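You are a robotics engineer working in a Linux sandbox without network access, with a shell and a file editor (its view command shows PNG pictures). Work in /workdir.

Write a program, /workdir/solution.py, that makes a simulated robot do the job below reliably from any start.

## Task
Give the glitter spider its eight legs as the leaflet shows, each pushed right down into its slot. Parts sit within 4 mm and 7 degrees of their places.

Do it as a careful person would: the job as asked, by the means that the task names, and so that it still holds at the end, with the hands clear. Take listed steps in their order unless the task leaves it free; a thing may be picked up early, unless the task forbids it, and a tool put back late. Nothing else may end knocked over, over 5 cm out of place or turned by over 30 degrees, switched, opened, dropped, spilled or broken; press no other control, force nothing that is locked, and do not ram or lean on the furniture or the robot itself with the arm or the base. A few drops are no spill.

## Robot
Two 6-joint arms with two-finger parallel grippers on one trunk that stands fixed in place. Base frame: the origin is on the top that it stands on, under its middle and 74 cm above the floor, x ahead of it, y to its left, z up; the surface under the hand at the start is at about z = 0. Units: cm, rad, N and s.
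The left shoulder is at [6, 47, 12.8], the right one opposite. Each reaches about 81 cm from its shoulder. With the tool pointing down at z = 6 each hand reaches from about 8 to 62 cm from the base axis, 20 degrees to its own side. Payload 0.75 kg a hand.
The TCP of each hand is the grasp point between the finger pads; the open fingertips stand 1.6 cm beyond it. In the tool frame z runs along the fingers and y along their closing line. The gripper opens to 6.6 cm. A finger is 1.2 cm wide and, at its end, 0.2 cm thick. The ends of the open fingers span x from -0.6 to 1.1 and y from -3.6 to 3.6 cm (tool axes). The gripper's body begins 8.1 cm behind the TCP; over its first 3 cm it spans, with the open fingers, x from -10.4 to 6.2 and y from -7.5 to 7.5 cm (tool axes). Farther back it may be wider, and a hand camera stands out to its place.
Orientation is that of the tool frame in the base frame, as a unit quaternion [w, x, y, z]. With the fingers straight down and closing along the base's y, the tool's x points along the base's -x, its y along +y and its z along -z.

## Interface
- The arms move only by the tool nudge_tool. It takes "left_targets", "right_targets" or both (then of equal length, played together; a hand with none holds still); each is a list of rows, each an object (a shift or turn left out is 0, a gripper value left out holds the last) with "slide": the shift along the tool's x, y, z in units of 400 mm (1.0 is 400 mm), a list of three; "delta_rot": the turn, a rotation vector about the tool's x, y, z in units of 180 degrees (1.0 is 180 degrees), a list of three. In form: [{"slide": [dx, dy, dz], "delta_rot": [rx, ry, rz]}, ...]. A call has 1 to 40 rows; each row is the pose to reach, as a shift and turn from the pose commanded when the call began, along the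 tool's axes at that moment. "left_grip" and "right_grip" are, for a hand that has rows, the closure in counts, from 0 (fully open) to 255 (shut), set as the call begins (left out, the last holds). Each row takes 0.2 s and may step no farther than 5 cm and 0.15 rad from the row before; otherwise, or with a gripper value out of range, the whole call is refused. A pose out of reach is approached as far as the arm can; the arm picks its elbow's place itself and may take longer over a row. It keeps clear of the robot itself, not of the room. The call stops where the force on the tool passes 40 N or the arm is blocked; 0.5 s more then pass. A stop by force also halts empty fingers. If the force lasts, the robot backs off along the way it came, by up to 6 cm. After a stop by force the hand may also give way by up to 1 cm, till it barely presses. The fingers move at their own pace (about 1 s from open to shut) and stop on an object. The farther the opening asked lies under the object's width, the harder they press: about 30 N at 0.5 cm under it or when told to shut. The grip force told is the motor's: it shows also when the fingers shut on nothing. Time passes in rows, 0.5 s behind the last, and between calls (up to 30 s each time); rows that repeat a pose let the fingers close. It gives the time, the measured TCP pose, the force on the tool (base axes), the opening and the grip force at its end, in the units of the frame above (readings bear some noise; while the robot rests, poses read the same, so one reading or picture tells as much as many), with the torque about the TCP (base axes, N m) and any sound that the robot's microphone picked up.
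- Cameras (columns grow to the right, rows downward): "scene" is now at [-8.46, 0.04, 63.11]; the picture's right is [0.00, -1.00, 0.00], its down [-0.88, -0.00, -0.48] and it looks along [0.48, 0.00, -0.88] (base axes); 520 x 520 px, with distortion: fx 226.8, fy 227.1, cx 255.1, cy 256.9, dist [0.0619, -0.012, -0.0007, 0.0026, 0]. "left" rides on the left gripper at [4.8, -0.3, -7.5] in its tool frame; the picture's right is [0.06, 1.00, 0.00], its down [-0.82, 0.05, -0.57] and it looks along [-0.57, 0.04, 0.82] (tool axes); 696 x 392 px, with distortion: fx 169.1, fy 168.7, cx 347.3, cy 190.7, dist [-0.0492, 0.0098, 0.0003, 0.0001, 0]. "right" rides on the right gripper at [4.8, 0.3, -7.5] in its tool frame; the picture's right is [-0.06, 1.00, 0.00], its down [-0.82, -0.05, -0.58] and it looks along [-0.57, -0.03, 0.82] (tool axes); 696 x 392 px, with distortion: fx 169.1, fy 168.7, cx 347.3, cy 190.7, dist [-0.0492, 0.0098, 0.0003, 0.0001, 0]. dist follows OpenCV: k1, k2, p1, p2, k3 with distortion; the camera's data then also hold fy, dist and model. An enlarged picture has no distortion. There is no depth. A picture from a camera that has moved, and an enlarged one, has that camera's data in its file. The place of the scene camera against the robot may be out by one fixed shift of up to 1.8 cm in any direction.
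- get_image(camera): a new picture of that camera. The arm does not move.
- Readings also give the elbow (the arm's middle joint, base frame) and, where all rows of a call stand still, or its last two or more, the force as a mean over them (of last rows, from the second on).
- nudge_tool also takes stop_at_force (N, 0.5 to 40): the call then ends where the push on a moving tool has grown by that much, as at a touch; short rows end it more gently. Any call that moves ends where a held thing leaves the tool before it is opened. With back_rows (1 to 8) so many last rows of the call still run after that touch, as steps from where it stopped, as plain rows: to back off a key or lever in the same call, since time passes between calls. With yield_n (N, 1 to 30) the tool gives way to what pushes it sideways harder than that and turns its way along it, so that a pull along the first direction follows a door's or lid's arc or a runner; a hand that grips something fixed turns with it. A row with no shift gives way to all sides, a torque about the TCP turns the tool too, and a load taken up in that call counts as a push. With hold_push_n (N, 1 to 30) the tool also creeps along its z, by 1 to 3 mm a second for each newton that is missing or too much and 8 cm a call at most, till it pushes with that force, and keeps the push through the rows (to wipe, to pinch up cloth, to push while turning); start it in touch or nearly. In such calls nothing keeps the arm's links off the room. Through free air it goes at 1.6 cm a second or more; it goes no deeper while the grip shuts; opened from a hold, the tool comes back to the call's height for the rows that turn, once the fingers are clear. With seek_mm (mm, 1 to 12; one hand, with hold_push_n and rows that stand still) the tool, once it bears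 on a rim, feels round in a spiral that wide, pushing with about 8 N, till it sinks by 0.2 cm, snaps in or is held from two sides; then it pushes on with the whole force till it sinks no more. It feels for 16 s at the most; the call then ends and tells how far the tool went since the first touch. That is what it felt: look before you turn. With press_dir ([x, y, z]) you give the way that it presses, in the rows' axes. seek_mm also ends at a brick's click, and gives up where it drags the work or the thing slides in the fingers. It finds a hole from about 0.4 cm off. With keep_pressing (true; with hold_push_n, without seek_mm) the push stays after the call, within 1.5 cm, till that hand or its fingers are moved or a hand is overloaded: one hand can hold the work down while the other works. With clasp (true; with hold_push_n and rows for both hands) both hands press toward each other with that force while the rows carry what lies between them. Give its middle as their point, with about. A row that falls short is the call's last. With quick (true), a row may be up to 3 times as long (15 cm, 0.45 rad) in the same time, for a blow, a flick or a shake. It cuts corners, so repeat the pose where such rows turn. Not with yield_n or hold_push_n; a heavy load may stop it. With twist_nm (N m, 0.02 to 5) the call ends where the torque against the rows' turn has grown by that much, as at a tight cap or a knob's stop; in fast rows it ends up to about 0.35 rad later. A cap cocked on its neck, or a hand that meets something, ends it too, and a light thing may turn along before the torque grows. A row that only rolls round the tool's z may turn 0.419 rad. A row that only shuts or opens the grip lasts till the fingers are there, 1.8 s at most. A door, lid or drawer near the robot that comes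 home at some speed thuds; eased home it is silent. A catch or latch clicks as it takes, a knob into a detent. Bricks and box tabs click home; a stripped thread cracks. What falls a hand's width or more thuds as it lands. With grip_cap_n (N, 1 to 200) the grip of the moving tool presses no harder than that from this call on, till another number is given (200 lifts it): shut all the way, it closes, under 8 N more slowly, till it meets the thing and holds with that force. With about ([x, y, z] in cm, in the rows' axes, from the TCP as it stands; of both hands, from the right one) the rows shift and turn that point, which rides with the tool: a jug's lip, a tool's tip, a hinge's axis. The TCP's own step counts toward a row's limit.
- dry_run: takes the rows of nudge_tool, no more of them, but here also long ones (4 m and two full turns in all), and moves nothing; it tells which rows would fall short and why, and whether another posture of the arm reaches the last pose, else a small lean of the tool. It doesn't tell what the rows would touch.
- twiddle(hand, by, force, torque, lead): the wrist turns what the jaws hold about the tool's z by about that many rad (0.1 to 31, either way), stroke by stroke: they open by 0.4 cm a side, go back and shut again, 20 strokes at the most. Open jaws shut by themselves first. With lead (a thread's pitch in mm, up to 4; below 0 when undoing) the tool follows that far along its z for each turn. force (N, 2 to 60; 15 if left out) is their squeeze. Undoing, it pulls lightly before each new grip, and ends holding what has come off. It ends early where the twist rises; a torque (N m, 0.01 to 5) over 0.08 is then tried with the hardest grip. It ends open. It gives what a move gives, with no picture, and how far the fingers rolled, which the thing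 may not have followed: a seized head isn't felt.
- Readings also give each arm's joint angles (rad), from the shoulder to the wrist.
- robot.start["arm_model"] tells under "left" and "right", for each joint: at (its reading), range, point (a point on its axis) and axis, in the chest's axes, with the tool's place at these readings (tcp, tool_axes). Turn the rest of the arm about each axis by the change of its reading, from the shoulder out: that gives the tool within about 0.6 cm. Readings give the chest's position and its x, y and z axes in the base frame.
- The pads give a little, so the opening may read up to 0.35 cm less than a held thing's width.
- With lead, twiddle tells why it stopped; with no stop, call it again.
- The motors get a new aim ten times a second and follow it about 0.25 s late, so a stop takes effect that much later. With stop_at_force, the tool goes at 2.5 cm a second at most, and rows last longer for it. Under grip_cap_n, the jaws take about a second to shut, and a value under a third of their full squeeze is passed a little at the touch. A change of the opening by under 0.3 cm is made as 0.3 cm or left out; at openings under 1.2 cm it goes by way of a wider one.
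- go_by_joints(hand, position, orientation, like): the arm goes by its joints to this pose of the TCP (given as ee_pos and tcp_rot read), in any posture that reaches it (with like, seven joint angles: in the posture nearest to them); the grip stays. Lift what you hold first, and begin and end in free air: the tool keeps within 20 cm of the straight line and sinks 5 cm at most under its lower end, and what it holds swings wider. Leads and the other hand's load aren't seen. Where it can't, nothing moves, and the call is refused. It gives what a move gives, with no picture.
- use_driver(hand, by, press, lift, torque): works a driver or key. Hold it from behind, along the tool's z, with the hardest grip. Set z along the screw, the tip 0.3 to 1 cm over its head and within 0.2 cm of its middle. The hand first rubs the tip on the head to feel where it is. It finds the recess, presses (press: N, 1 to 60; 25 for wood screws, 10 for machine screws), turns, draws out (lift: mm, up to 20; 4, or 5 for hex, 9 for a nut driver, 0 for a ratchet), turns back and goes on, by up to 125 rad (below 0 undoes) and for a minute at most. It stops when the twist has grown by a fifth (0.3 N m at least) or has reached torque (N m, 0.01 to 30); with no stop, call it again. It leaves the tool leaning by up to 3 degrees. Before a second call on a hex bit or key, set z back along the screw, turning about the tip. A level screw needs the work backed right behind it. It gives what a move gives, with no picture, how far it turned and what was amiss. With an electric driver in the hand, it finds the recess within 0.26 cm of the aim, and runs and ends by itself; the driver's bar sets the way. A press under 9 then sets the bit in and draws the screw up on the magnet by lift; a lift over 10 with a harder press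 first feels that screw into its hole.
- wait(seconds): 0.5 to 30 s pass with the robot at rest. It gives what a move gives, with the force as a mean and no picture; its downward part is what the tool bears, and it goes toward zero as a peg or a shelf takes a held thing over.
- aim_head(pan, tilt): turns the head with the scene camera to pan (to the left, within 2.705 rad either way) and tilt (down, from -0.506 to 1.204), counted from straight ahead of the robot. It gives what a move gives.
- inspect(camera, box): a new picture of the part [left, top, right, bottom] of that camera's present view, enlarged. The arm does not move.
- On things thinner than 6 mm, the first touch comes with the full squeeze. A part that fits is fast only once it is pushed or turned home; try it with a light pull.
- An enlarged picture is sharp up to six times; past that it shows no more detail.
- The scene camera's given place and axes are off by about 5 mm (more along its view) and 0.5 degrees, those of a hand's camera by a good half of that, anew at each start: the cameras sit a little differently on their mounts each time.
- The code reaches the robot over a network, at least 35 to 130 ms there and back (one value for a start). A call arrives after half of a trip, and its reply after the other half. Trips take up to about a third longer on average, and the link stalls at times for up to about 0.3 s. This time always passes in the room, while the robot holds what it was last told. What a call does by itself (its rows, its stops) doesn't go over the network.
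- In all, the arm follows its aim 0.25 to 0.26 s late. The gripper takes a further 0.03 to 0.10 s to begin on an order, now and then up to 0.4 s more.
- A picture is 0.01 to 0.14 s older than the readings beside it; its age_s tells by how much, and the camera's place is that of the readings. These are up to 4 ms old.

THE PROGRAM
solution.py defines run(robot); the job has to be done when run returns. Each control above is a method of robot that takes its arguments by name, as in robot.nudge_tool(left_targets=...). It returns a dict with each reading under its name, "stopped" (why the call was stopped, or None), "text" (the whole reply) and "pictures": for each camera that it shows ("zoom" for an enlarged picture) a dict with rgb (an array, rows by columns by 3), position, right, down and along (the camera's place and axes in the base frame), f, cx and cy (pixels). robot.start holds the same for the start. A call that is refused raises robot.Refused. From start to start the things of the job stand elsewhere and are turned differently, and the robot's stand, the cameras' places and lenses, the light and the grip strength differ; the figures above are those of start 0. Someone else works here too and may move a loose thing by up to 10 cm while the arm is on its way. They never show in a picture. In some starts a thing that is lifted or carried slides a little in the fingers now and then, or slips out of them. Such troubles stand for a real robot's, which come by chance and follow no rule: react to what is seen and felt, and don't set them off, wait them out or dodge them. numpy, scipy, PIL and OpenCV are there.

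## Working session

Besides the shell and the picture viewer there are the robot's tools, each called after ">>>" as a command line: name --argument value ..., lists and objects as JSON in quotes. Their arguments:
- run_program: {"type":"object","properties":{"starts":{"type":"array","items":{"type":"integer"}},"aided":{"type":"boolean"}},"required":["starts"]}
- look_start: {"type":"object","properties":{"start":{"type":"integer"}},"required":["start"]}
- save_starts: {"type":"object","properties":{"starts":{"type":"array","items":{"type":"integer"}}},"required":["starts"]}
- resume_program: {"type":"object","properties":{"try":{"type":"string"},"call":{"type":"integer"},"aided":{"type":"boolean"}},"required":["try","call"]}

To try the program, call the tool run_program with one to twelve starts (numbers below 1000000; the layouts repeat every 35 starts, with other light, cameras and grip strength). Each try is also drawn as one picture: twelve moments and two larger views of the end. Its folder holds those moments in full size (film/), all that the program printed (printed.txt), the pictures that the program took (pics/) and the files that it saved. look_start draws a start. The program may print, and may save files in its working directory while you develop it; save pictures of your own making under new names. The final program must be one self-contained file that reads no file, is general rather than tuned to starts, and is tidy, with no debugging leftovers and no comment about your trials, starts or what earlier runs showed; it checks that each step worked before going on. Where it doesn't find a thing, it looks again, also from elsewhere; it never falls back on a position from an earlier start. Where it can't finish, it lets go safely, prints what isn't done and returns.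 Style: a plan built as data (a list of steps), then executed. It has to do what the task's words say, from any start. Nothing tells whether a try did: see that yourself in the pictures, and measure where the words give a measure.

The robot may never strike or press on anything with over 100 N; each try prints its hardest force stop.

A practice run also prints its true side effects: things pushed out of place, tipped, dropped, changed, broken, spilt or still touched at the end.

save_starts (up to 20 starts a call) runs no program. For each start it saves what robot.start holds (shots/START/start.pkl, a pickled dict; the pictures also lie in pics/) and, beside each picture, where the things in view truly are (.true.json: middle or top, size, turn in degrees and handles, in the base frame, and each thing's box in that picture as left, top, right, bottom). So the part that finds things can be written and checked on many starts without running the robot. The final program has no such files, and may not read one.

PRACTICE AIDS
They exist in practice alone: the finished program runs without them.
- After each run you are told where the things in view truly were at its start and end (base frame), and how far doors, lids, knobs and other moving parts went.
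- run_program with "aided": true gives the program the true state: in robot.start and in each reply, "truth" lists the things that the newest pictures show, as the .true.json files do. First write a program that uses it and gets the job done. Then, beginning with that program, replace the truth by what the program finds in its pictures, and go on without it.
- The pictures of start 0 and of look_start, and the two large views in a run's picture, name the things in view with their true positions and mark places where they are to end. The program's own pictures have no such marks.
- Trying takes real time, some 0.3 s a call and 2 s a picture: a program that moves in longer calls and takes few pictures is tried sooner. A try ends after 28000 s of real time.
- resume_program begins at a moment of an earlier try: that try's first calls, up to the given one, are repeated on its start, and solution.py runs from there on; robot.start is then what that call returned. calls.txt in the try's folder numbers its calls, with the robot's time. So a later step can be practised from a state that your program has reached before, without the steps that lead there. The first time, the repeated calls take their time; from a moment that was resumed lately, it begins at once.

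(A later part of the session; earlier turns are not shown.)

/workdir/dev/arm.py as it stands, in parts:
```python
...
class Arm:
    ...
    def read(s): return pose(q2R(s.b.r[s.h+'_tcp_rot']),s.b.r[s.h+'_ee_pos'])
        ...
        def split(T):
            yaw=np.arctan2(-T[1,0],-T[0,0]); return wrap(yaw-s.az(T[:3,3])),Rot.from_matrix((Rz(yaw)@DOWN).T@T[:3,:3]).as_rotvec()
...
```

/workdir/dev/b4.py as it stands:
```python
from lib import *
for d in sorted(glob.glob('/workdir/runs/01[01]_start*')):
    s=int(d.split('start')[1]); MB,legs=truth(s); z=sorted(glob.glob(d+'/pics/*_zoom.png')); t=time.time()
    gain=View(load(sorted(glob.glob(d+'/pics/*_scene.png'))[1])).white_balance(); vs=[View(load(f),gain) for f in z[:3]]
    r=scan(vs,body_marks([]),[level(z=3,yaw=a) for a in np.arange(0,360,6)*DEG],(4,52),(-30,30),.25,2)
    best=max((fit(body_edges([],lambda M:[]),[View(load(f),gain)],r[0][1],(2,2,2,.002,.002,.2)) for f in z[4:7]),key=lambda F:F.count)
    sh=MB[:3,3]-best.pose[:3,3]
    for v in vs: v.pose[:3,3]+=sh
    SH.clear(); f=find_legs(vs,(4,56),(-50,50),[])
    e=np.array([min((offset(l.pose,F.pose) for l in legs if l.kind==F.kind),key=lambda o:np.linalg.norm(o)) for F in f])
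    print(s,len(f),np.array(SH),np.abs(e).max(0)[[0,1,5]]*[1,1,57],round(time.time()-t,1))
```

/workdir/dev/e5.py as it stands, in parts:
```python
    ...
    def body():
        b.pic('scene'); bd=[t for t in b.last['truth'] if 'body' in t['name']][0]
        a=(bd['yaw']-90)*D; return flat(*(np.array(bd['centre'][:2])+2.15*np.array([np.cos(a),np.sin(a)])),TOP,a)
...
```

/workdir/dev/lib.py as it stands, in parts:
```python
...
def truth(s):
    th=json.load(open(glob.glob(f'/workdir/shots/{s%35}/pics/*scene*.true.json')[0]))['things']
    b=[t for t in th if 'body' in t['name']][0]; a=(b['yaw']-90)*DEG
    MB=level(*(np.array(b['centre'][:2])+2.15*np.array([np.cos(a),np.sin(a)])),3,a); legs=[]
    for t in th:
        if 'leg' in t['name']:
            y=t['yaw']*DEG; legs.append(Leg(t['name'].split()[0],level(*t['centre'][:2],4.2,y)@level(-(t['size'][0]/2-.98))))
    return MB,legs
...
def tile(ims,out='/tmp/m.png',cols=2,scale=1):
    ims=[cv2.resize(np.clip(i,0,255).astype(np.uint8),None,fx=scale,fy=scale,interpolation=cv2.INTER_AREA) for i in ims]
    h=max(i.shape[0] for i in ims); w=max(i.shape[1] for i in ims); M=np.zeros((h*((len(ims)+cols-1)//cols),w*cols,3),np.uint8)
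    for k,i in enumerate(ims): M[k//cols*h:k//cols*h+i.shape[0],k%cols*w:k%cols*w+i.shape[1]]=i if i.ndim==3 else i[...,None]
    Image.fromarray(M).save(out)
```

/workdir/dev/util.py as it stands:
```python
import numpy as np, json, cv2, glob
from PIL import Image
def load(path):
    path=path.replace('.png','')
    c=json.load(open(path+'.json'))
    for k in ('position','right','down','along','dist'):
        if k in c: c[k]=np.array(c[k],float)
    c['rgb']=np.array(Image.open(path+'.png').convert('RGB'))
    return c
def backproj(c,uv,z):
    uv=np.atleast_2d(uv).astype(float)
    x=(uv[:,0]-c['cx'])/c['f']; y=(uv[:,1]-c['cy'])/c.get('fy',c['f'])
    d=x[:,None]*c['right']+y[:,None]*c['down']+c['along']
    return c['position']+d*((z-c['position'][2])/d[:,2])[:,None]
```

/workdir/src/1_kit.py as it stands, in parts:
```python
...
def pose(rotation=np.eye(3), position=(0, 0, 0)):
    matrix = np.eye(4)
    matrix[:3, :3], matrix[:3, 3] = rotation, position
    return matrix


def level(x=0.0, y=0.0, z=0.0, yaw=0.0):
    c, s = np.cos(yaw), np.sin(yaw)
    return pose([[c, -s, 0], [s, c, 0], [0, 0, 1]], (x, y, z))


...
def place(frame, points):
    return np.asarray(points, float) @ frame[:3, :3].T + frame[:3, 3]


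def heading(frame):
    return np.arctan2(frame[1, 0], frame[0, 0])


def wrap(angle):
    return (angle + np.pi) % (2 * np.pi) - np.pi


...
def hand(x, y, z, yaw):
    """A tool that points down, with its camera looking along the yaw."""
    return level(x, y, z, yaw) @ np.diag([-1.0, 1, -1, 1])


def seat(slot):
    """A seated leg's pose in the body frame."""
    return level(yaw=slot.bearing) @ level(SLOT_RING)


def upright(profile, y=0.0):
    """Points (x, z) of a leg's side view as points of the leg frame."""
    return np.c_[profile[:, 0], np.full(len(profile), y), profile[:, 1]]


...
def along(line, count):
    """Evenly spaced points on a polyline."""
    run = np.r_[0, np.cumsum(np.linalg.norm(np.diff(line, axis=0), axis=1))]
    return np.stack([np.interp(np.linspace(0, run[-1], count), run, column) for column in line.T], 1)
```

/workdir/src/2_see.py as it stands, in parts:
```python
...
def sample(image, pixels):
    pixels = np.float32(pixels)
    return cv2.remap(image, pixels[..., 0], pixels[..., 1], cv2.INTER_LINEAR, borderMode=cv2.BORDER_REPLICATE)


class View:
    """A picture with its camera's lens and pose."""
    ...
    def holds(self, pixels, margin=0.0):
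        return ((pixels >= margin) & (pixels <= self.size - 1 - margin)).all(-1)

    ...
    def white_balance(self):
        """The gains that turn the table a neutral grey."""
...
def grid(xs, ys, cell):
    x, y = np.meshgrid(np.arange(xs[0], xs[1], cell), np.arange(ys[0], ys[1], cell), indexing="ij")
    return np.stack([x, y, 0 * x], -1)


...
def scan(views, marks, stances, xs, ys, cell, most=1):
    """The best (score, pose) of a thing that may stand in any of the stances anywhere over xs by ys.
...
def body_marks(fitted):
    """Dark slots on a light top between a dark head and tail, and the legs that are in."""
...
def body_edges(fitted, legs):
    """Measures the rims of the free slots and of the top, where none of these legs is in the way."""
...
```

```bash
cd /workdir; cat > src/3_room.py <<'E'
# ----------------------------------------------------------------------------------- room to work

SIDES = {"left": 1, "right": -1}
LEG_HOLD = hand(1.0, 0, 3.3, 0)  # the tool on a leg's thigh, in the leg's frame
EASY_REACH, EASY_ROLL = 55.5, 172 * DEG
MAST_CLEARANCE = 19.0  # of the body's middle, so that a hand over any slot stays off the camera's mast


def shoulder(side):
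    return np.array([6.0, 47.0 * SIDES[side]])


def bearing_from(side, xy):
    away = xy - shoulder(side)
    return np.arctan2(away[..., 1], away[..., 0])


def arm_margin(side, xy, yaw):
    """How far (about cm) a hand that points down at this place and yaw is from the ends of its reach and its roll."""
    roll = np.abs(wrap(yaw - bearing_from(side, xy)))
    return np.minimum(EASY_REACH - np.linalg.norm(xy - shoulder(side), axis=-1), (EASY_ROLL - roll) / (4 * DEG))


def nearer_side(frame):
    return "left" if frame[1, 3] > 0 else "right"


def carried(spots, point):
    """Where a point of the body lies, for each spot (x, y, yaw) of the body."""
    c, s = np.cos(spots[:, 2]), np.sin(spots[:, 2])
    return spots[:, :2] + np.c_[c * point[0] - s * point[1], s * point[0] + c * point[1]]


def spot_of(frame):
    return np.array([frame[0, 3], frame[1, 3], heading(frame)])


def discs(slots):
    """The spider with legs in these slots as (middle, radius) of balls in the body frame."""
    balls = [(HEAD, HEAD_RADIUS), (TAIL, TAIL_RADIUS), (np.array([0, 0, -1.0]), BODY_RADIUS)]
    return balls + [(point, 0.5) for slot in slots for point in place(seat(slot), upright(along(SPINE[slot.kind], 12)))]


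class Table:
    """How far each place on the table is from anything but the spider."""

    XS, YS, CELL = (-4, 60), (-44, 44), 0.25

    def __init__(self, views, body, fitted):
        cells = grid(self.XS, self.YS, self.CELL)
        taken = np.zeros(cells.shape[:2], bool)
        for view in views:
            pixels = view.pixels(cells)
            colour = cv2.GaussianBlur(sample(cv2.GaussianBlur(view.rgb, (0, 0), 1), pixels), (0, 0), 0.8)
            grey = colour.mean(2)
            edge = np.hypot(*np.gradient(np.log(grey + 20)))
            taken |= view.holds(pixels, 8) & ((edge > .035) | (np.ptp(colour, axis=2) > .3 * grey + 8))
        eye = views[0].pose[:3, 3]
        rays = (cells - eye) / np.linalg.norm(cells - eye, axis=2, keepdims=True)
        for middle, radius in discs(fitted):
            middle = place(body, middle)
            taken &= np.linalg.norm(np.cross(rays, middle - eye), axis=2) > radius + 1.2
            taken &= np.linalg.norm(cells[..., :2] - middle[:2], axis=2) > radius + 1.0
        count, labels, stats, _ = cv2.connectedComponentsWithStats(np.uint8(taken))
        taken &= stats[labels, cv2.CC_STAT_AREA] > 30
        self.gaps = cv2.distanceTransform(np.uint8(~taken), cv2.DIST_L2, 5) * self.CELL

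    def gap(self, xy):
        index = np.rint((xy - (self.XS[0], self.YS[0])) / self.CELL).astype(int)
        index = np.clip(index, 0, np.array(self.gaps.shape) - 1)
        return self.gaps[index[..., 0], index[..., 1]]

    def clearance(self, spots, slots):
        return np.min([self.gap(carried(spots, middle)) - radius for middle, radius in discs(slots)], 0)


def share_out(spots, slots, legs):
    """The best way to share slots of one kind between the arms, given each arm's legs: the margins and the sides."""
    supply = {side: sum(leg.kind == slots[0].kind and nearer_side(leg.pose) == side for leg in legs) for side in SIDES}
    ways = list(itertools.product(SIDES, repeat=len(slots)))
    lacks = [sum(max(0, way.count(side) - supply[side]) for side in SIDES) for way in ways]
    ways = [way for way, lack in zip(ways, lacks) if lack == min(lacks)]
    margin = {(side, slot): arm_margin(side, carried(spots, (seat(slot) @ LEG_HOLD)[:2, 3]), spots[:, 2] + slot.bearing)
              for side in SIDES for slot in slots}
    margins = np.array([[margin[side, slot] for side, slot in zip(way, slots)] for way in ways])
    worth = margins.min(1) + 0.01 * margins.mean(1)
    return worth.max(0), [ways[index] for index in worth.argmax(0)]


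def ease(spots, table, empty, legs):
    """The least margin, of room and of reach, that the rest of the job has with the body at each spot."""
    margins = [table.clearance(spots, SLOTS), np.linalg.norm(spots[:, :2], axis=1) - MAST_CLEARANCE]
    for kind in OUTLINE:
        slots = [slot for slot in empty if slot.kind == kind]
        if slots:
            margins.append(share_out(spots, slots, legs)[0])
    return np.min(margins, 0)


def better_spots(here, table, fitted, legs):
    """Spots with more ease to which the body can slide straight, the best first."""
    empty = [slot for slot in SLOTS if slot not in fitted]
    spots = np.array(list(itertools.product(np.arange(16, 36, .5), np.arange(-14, 14.1, .5),
                                            here[2] + np.arange(-60, 61, 7.5) * DEG)))
    gain = np.minimum(ease(spots, table, empty, legs), 3.5) - ease(here[None], table, empty, legs)
    worth = gain - .03 * np.linalg.norm(spots[:, :2] - here[:2], axis=1) - .01 * np.abs(spots[:, 2] - here[2]) / DEG
    least = min(table.clearance(here[None], fitted)[0] - .3, 1.0)
    for index in np.argsort(-worth)[:3000]:
        if gain[index] > 0.7 and table.clearance(np.linspace(here, spots[index], 30), fitted).min() >= least:
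            yield spots[index]


E
cat > dev/b5.py <<'E'
from lib import *
ims=[]
for d in sorted(glob.glob('/workdir/runs/01[01]_start*')):
    s=int(d.split('start')[1]); MB,legs=truth(s); z=sorted(glob.glob(d+'/pics/*_zoom.png')); t=time.time()
    gain=View(load(sorted(glob.glob(d+'/pics/*_scene.png'))[1])).white_balance(); vs=[View(load(f),gain) for f in z[:3]]
    r=scan(vs,body_marks([]),[level(z=3,yaw=a) for a in np.arange(0,360,6)*DEG],(4,52),(-30,30),.25,2)
    best=max((fit(body_edges([],lambda M:[]),[View(load(f),gain)],r[0][1],(2,2,2,.002,.002,.2)) for f in z[4:7]),key=lambda F:F.count)
    sh=MB[:3,3]-best.pose[:3,3]
    for v in vs: v.pose[:3,3]+=sh
    t=time.time(); T=Table(vs,MB,[]); here=spot_of(MB); e0=ease(here[None],T,SLOTS,legs); sp=next(better_spots(here,T,[],legs),here)
    print(s,here*[1,1,57.3],e0,sp*[1,1,57.3],ease(sp[None],T,SLOTS,legs),T.clearance(sp[None],SLOTS),round(time.time()-t,1))
    im=np.repeat(np.where(T.gaps==0,0,200)[...,None],3,2).astype(np.uint8)
    for spot,sl,col in ((here,[],(0,0,255)),(sp,SLOTS,(255,0,0))):
        for m,r in discs(sl):
            p=(carried(spot[None],m)[0]-(-4,-44))/.25; cv2.circle(im,(int(p[1]),int(p[0])),int(r/.25),col,1)
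    ims.append(im[::-1,::-1])
tile(ims,cols=5,scale=.7)
E
cd dev; rm -f /tmp/m.png; python3 b5.py
```

```text
35 [ 20.38  -1.42 153.01] [1.1] [ 22.5    1.5  123.01] [3.52] [3.59] 0.3
36 [ 38.13   5.31 111.01] [-5.85] [ 23.5    2.5  118.51] [2.7] [2.7] 0.3
37 [ 30.64  -3.83 -97.01] [-0.05] [ 22.5   -0.5  -97.01] [3.51] [4.35] 0.3
38 [ 29.17 -10.47 -43.  ] [-6.04] [24.  -5.5  9.5] [0.] [0.] 0.3
42 [40.74 -8.55 89.01] [-9.06] [23. -2. 59.] [3.5] [3.5] 0.3
44 [  12.68   -4.09 -104.01] [-5.68] [ 22.5   -0.5  -89.01] [3.34] [3.44] 0.3
49 [38.84 -7.99 31.  ] [-6.06] [38.84 -7.99 31.  ] [-6.06] [-0.5] 0.5
51 [ 40.08  -4.84 -23.  ] [-5.55] [ 22.5   1.5 -60.5] [3.55] [4.44] 0.3
53 [  28.97   -7.6  -172.01] [-2.11] [  20.5    -5.   -194.51] [1.45] [1.65] 0.3
56 [25.09 11.95 93.01] [-6.27] [ 22.5    0.5  100.51] [3.48] [4.5] 0.3
59 [ 16.92   0.36 -84.01] [-2.07] [ 22.     2.5  -91.51] [3.14] [4.] 0.3
60 [ 37.91 -12.94 -95.01] [-11.43] [ 37.91 -12.94 -95.01] [-11.43] [-0.5] 0.6
61 [ 24.15  -6.84 -94.01] [-1.02] [  19.5    -6.   -131.51] [1.11] [1.25] 0.3
65 [ 18.62   4.46 165.01] [-0.5] [ 22.5    2.   120.01] [3.59] [3.9] 0.3
69 [ 37.19  -6.42 -38.  ] [-6.18] [21.  -2.  14.5] [1.95] [1.95] 0.3
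```

View /tmp/m.png

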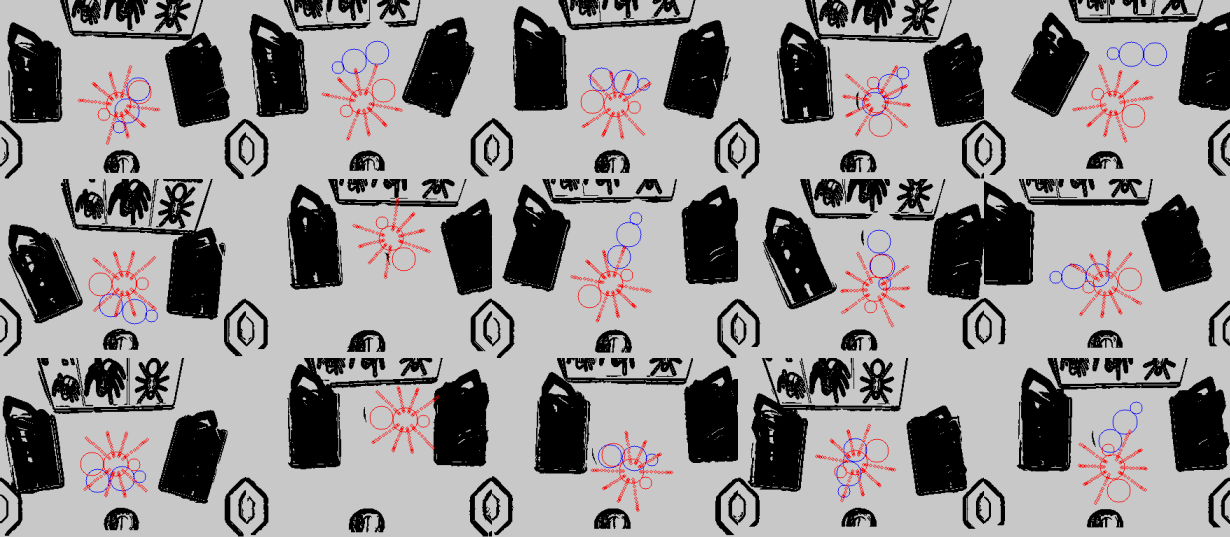

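```bash
cd /workdir; python3 - <<'E'
s=open('src/3_room.py').read()
s=s.replace('''            edge = np.hypot(*np.gradient(np.log(grey + 20)))
            taken |= view.holds(pixels, 8) & ((edge > .035) | (np.ptp(colour, axis=2) > .3 * grey + 8))
''','''            lines = grey < .88 * cv2.morphologyEx(grey, cv2.MORPH_CLOSE, np.ones((7, 7)))
            taken |= view.holds(pixels, 8) & (lines | (grey < 50) | (np.ptp(colour, axis=2) > .25 * grey + 8))
''')
open('src/3_room.py','w').write(s)
E
cd dev; rm -f /tmp/m.png; python3 b5.py
```

```text
35 [ 20.38  -1.42 153.01] [1.39] [ 22.5    1.5  123.01] [3.52] [4.94] 0.3
36 [ 38.13   5.31 111.01] [-5.85] [ 22.     2.5  126.01] [3.09] [3.15] 0.3
37 [ 30.64  -3.83 -97.01] [-0.05] [ 22.5   -0.5  -97.01] [3.51] [4.9] 0.3
38 [ 29.17 -10.47 -43.  ] [-6.04] [ 21.5  -3.5 -20.5] [2.41] [2.45] 0.3
42 [40.74 -8.55 89.01] [-9.06] [23.  -1.5 66.5] [3.5] [3.5] 0.3
44 [  12.68   -4.09 -104.01] [-5.68] [ 22.5   -0.5  -96.51] [3.45] [3.45] 0.3
49 [38.84 -7.99 31.  ] [-6.06] [22.   -2.   68.51] [3.09] [3.5] 0.3
51 [ 40.08  -4.84 -23.  ] [-5.55] [ 22.5   1.5 -60.5] [3.55] [5.19] 0.3
53 [  28.97   -7.6  -172.01] [-2.11] [  20.5    -5.5  -164.51] [2.22] [2.5] 0.3
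56 [25.09 11.95 93.01] [-6.27] [ 22.5    0.5  100.51] [3.48] [6.24] 0.3
59 [ 16.92   0.36 -84.01] [-2.07] [ 22.5   -0.5  -99.01] [3.5] [3.5] 0.3
60 [ 37.91 -12.94 -95.01] [-11.43] [ 20.5   -4.5  -95.01] [1.99] [2.05] 0.3
61 [ 24.15  -6.84 -94.01] [-1.02] [ 21.5   -4.5  -94.01] [1.89] [1.9] 0.3
65 [ 18.62   4.46 165.01] [0.15] [ 22.5    2.   120.01] [3.59] [4.4] 0.3
69 [ 37.19  -6.42 -38.  ] [-6.18] [ 25.5  -1.5 -23. ] [2.61] [2.75] 0.3
```

View /tmp/m.png

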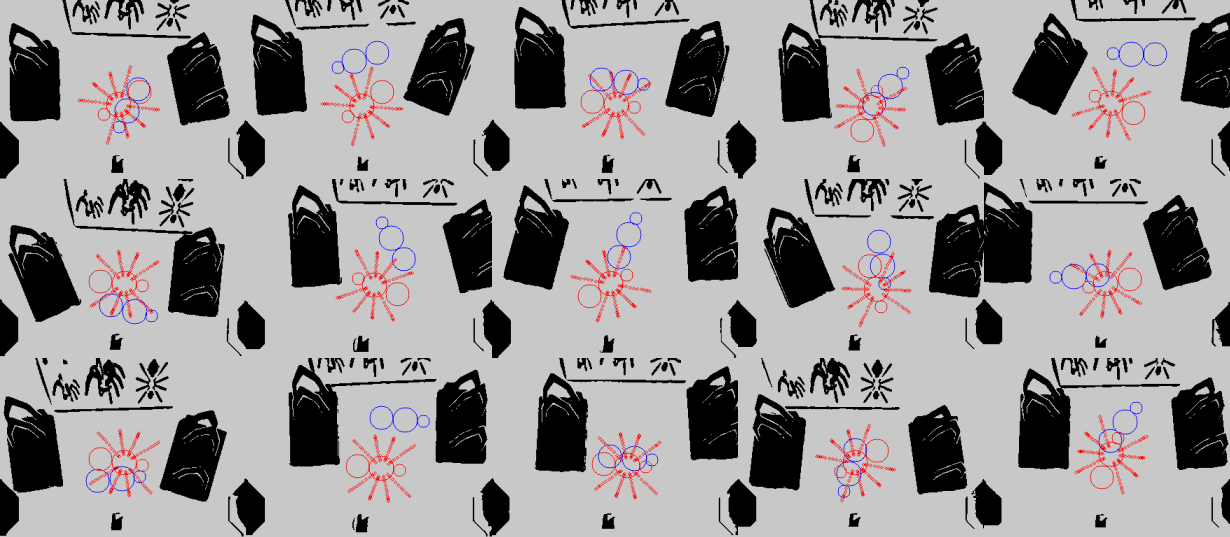

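```bash
cd /workdir
python3 - <<'E'
import pickle,numpy as np
s=pickle.load(open('shots/0/start.pkl','rb'))
print(s['arm_model']['left']); print([k for k in s]); print({k:(v if k!='rgb' else v.dtype) for k,v in s['pictures']['scene'].items()})
for i in range(0,35,4):
    s=pickle.load(open(f'shots/{i}/start.pkl','rb')); print(s['left_ee_pos'],s['right_ee_pos'],s['head pan, tilt'],s['chest position'],s['arm_model']['left']['point'][0],s['pictures']['scene']['position'])
E
```

```text
{'at': [0.87877, 0.14591, 0.0, 1.29311, -0.00035, 1.72369, 0.87458], 'range': [[-3.05433, 3.05433], [-1.81514, 1.22173], [0.0, 0.0], [0.03491, 3.10669], [-3.05433, 3.05433], [-1.8326, 2.19911], [-3.05433, 3.05433]], 'point': [[6.0, 47.0, -4.8], [6.0, 47.0, 0.0], [6.0, 47.0, 0.0], [12.54, 39.11, 28.82], [25.19, 23.84, 31.45], [31.52, 16.21, 32.76], [31.38, 16.38, 22.29]], 'axis': [[0.0, 0.0, -1.0], [0.77, 0.6381, 0.0], [0.0, 0.0, 0.0], [0.77, 0.6381, 0.0], [-0.6326, 0.7633, -0.1314], [0.7699, 0.6381, 0.0004], [0.0132, -0.0165, 0.9998]], 'slides': [False, False, False, False, False, False, False], 'tcp': [31.26, 16.54, 12.79], 'tool_axes': [[-0.9999, 0.0033, 0.0124], [0.0035, 0.9999, 0.0164], [-0.0124, 0.0165, -0.9998]]}
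['stopped', 'text', 'clock', 'left_ee_pos', 'left_tcp_rot', 'left_wrist_force', 'left_moment', 'left_width', 'left_gripper_force', 'left_joint angles', 'left_elbow', 'right_ee_pos', 'right_tcp_rot', 'right_wrist_force', 'right_moment', 'right_width', 'right_gripper_force', 'right_joint angles', 'right_elbow', 'chest position', 'chest axes', 'head pan, tilt', 'pictures', 'arm_model']
{'position': array([-8.460e+00,  4.000e-02,  6.311e+01]), 'right': array([ 0.0049, -1.    ,  0.    ]), 'down': array([-0.8778, -0.0043, -0.479 ]), 'along': array([ 0.479 ,  0.0023, -0.8778]), 'f': 226.8, 'cx': 255.1, 'cy': 256.9, 'fy': 227.1, 'dist': array([ 0.0619, -0.012 , -0.0007,  0.0026,  0.    ]), 'model': 'radial', 'age_s': 0.126, 'rgb': dtype('uint8')}
[31.26, 16.56, 25.57] [27.35, -9.03, 28.31] [0.005, 1.072] [-0.0, 0.0, 12.79] [6.0, 47.0, -4.8] [-8.460e+00  4.000e-02  6.311e+01]
[31.96, 15.01, 23.12] [33.16, -11.92, 26.07] [0.005, 1.007] [0.0, 0.01, 12.81] [6.0, 47.0, -4.8] [-7.920e+00  5.000e-02  6.361e+01]
[35.85, 21.49, 23.14] [32.51, -13.53, 23.13] [0.047, 1.072] [0.02, -0.01, 12.8] [6.0, 47.0, -4.8] [-8.46  0.35 63.11]
[32.34, 14.2, 23.11] [27.42, -8.74, 27.53] [0.021, 0.949] [0.03, -0.0, 12.81] [6.0, 47.0, -4.8] [-7.48  0.17 64.09]
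[33.97, 9.6, 23.04] [29.94, -18.86, 28.2] [-0.075, 1.107] [-0.01, -0.01, 12.78] [6.0, 47.0, -4.8] [-8.79 -0.55 62.85]
[35.7, 21.77, 23.18] [32.29, -14.15, 26.1] [0.023, 1.108] [0.01, -0.01, 12.81] [6.0, 47.0, -4.8] [-8.78  0.16 62.84]
[30.66, 17.74, 28.51] [34.04, -9.0, 23.05] [0.024, 1.007] [0.01, -0.01, 12.79] [6.0, 47.0, -4.8] [-7.94  0.19 63.61]
[33.73, 10.46, 25.32] [31.24, -16.36, 26.27] [-0.031, 0.887] [0.0, -0.01, 12.81] [6.0, 47.0, -4.8] [-7.02 -0.29 64.63]
[33.19, 11.99, 25.98] [32.19, -14.29, 23.07] [-0.042, 0.998] [0.02, 0.0, 12.8] [6.0, 47.0, -4.8] [-7.87 -0.34 63.67]
```

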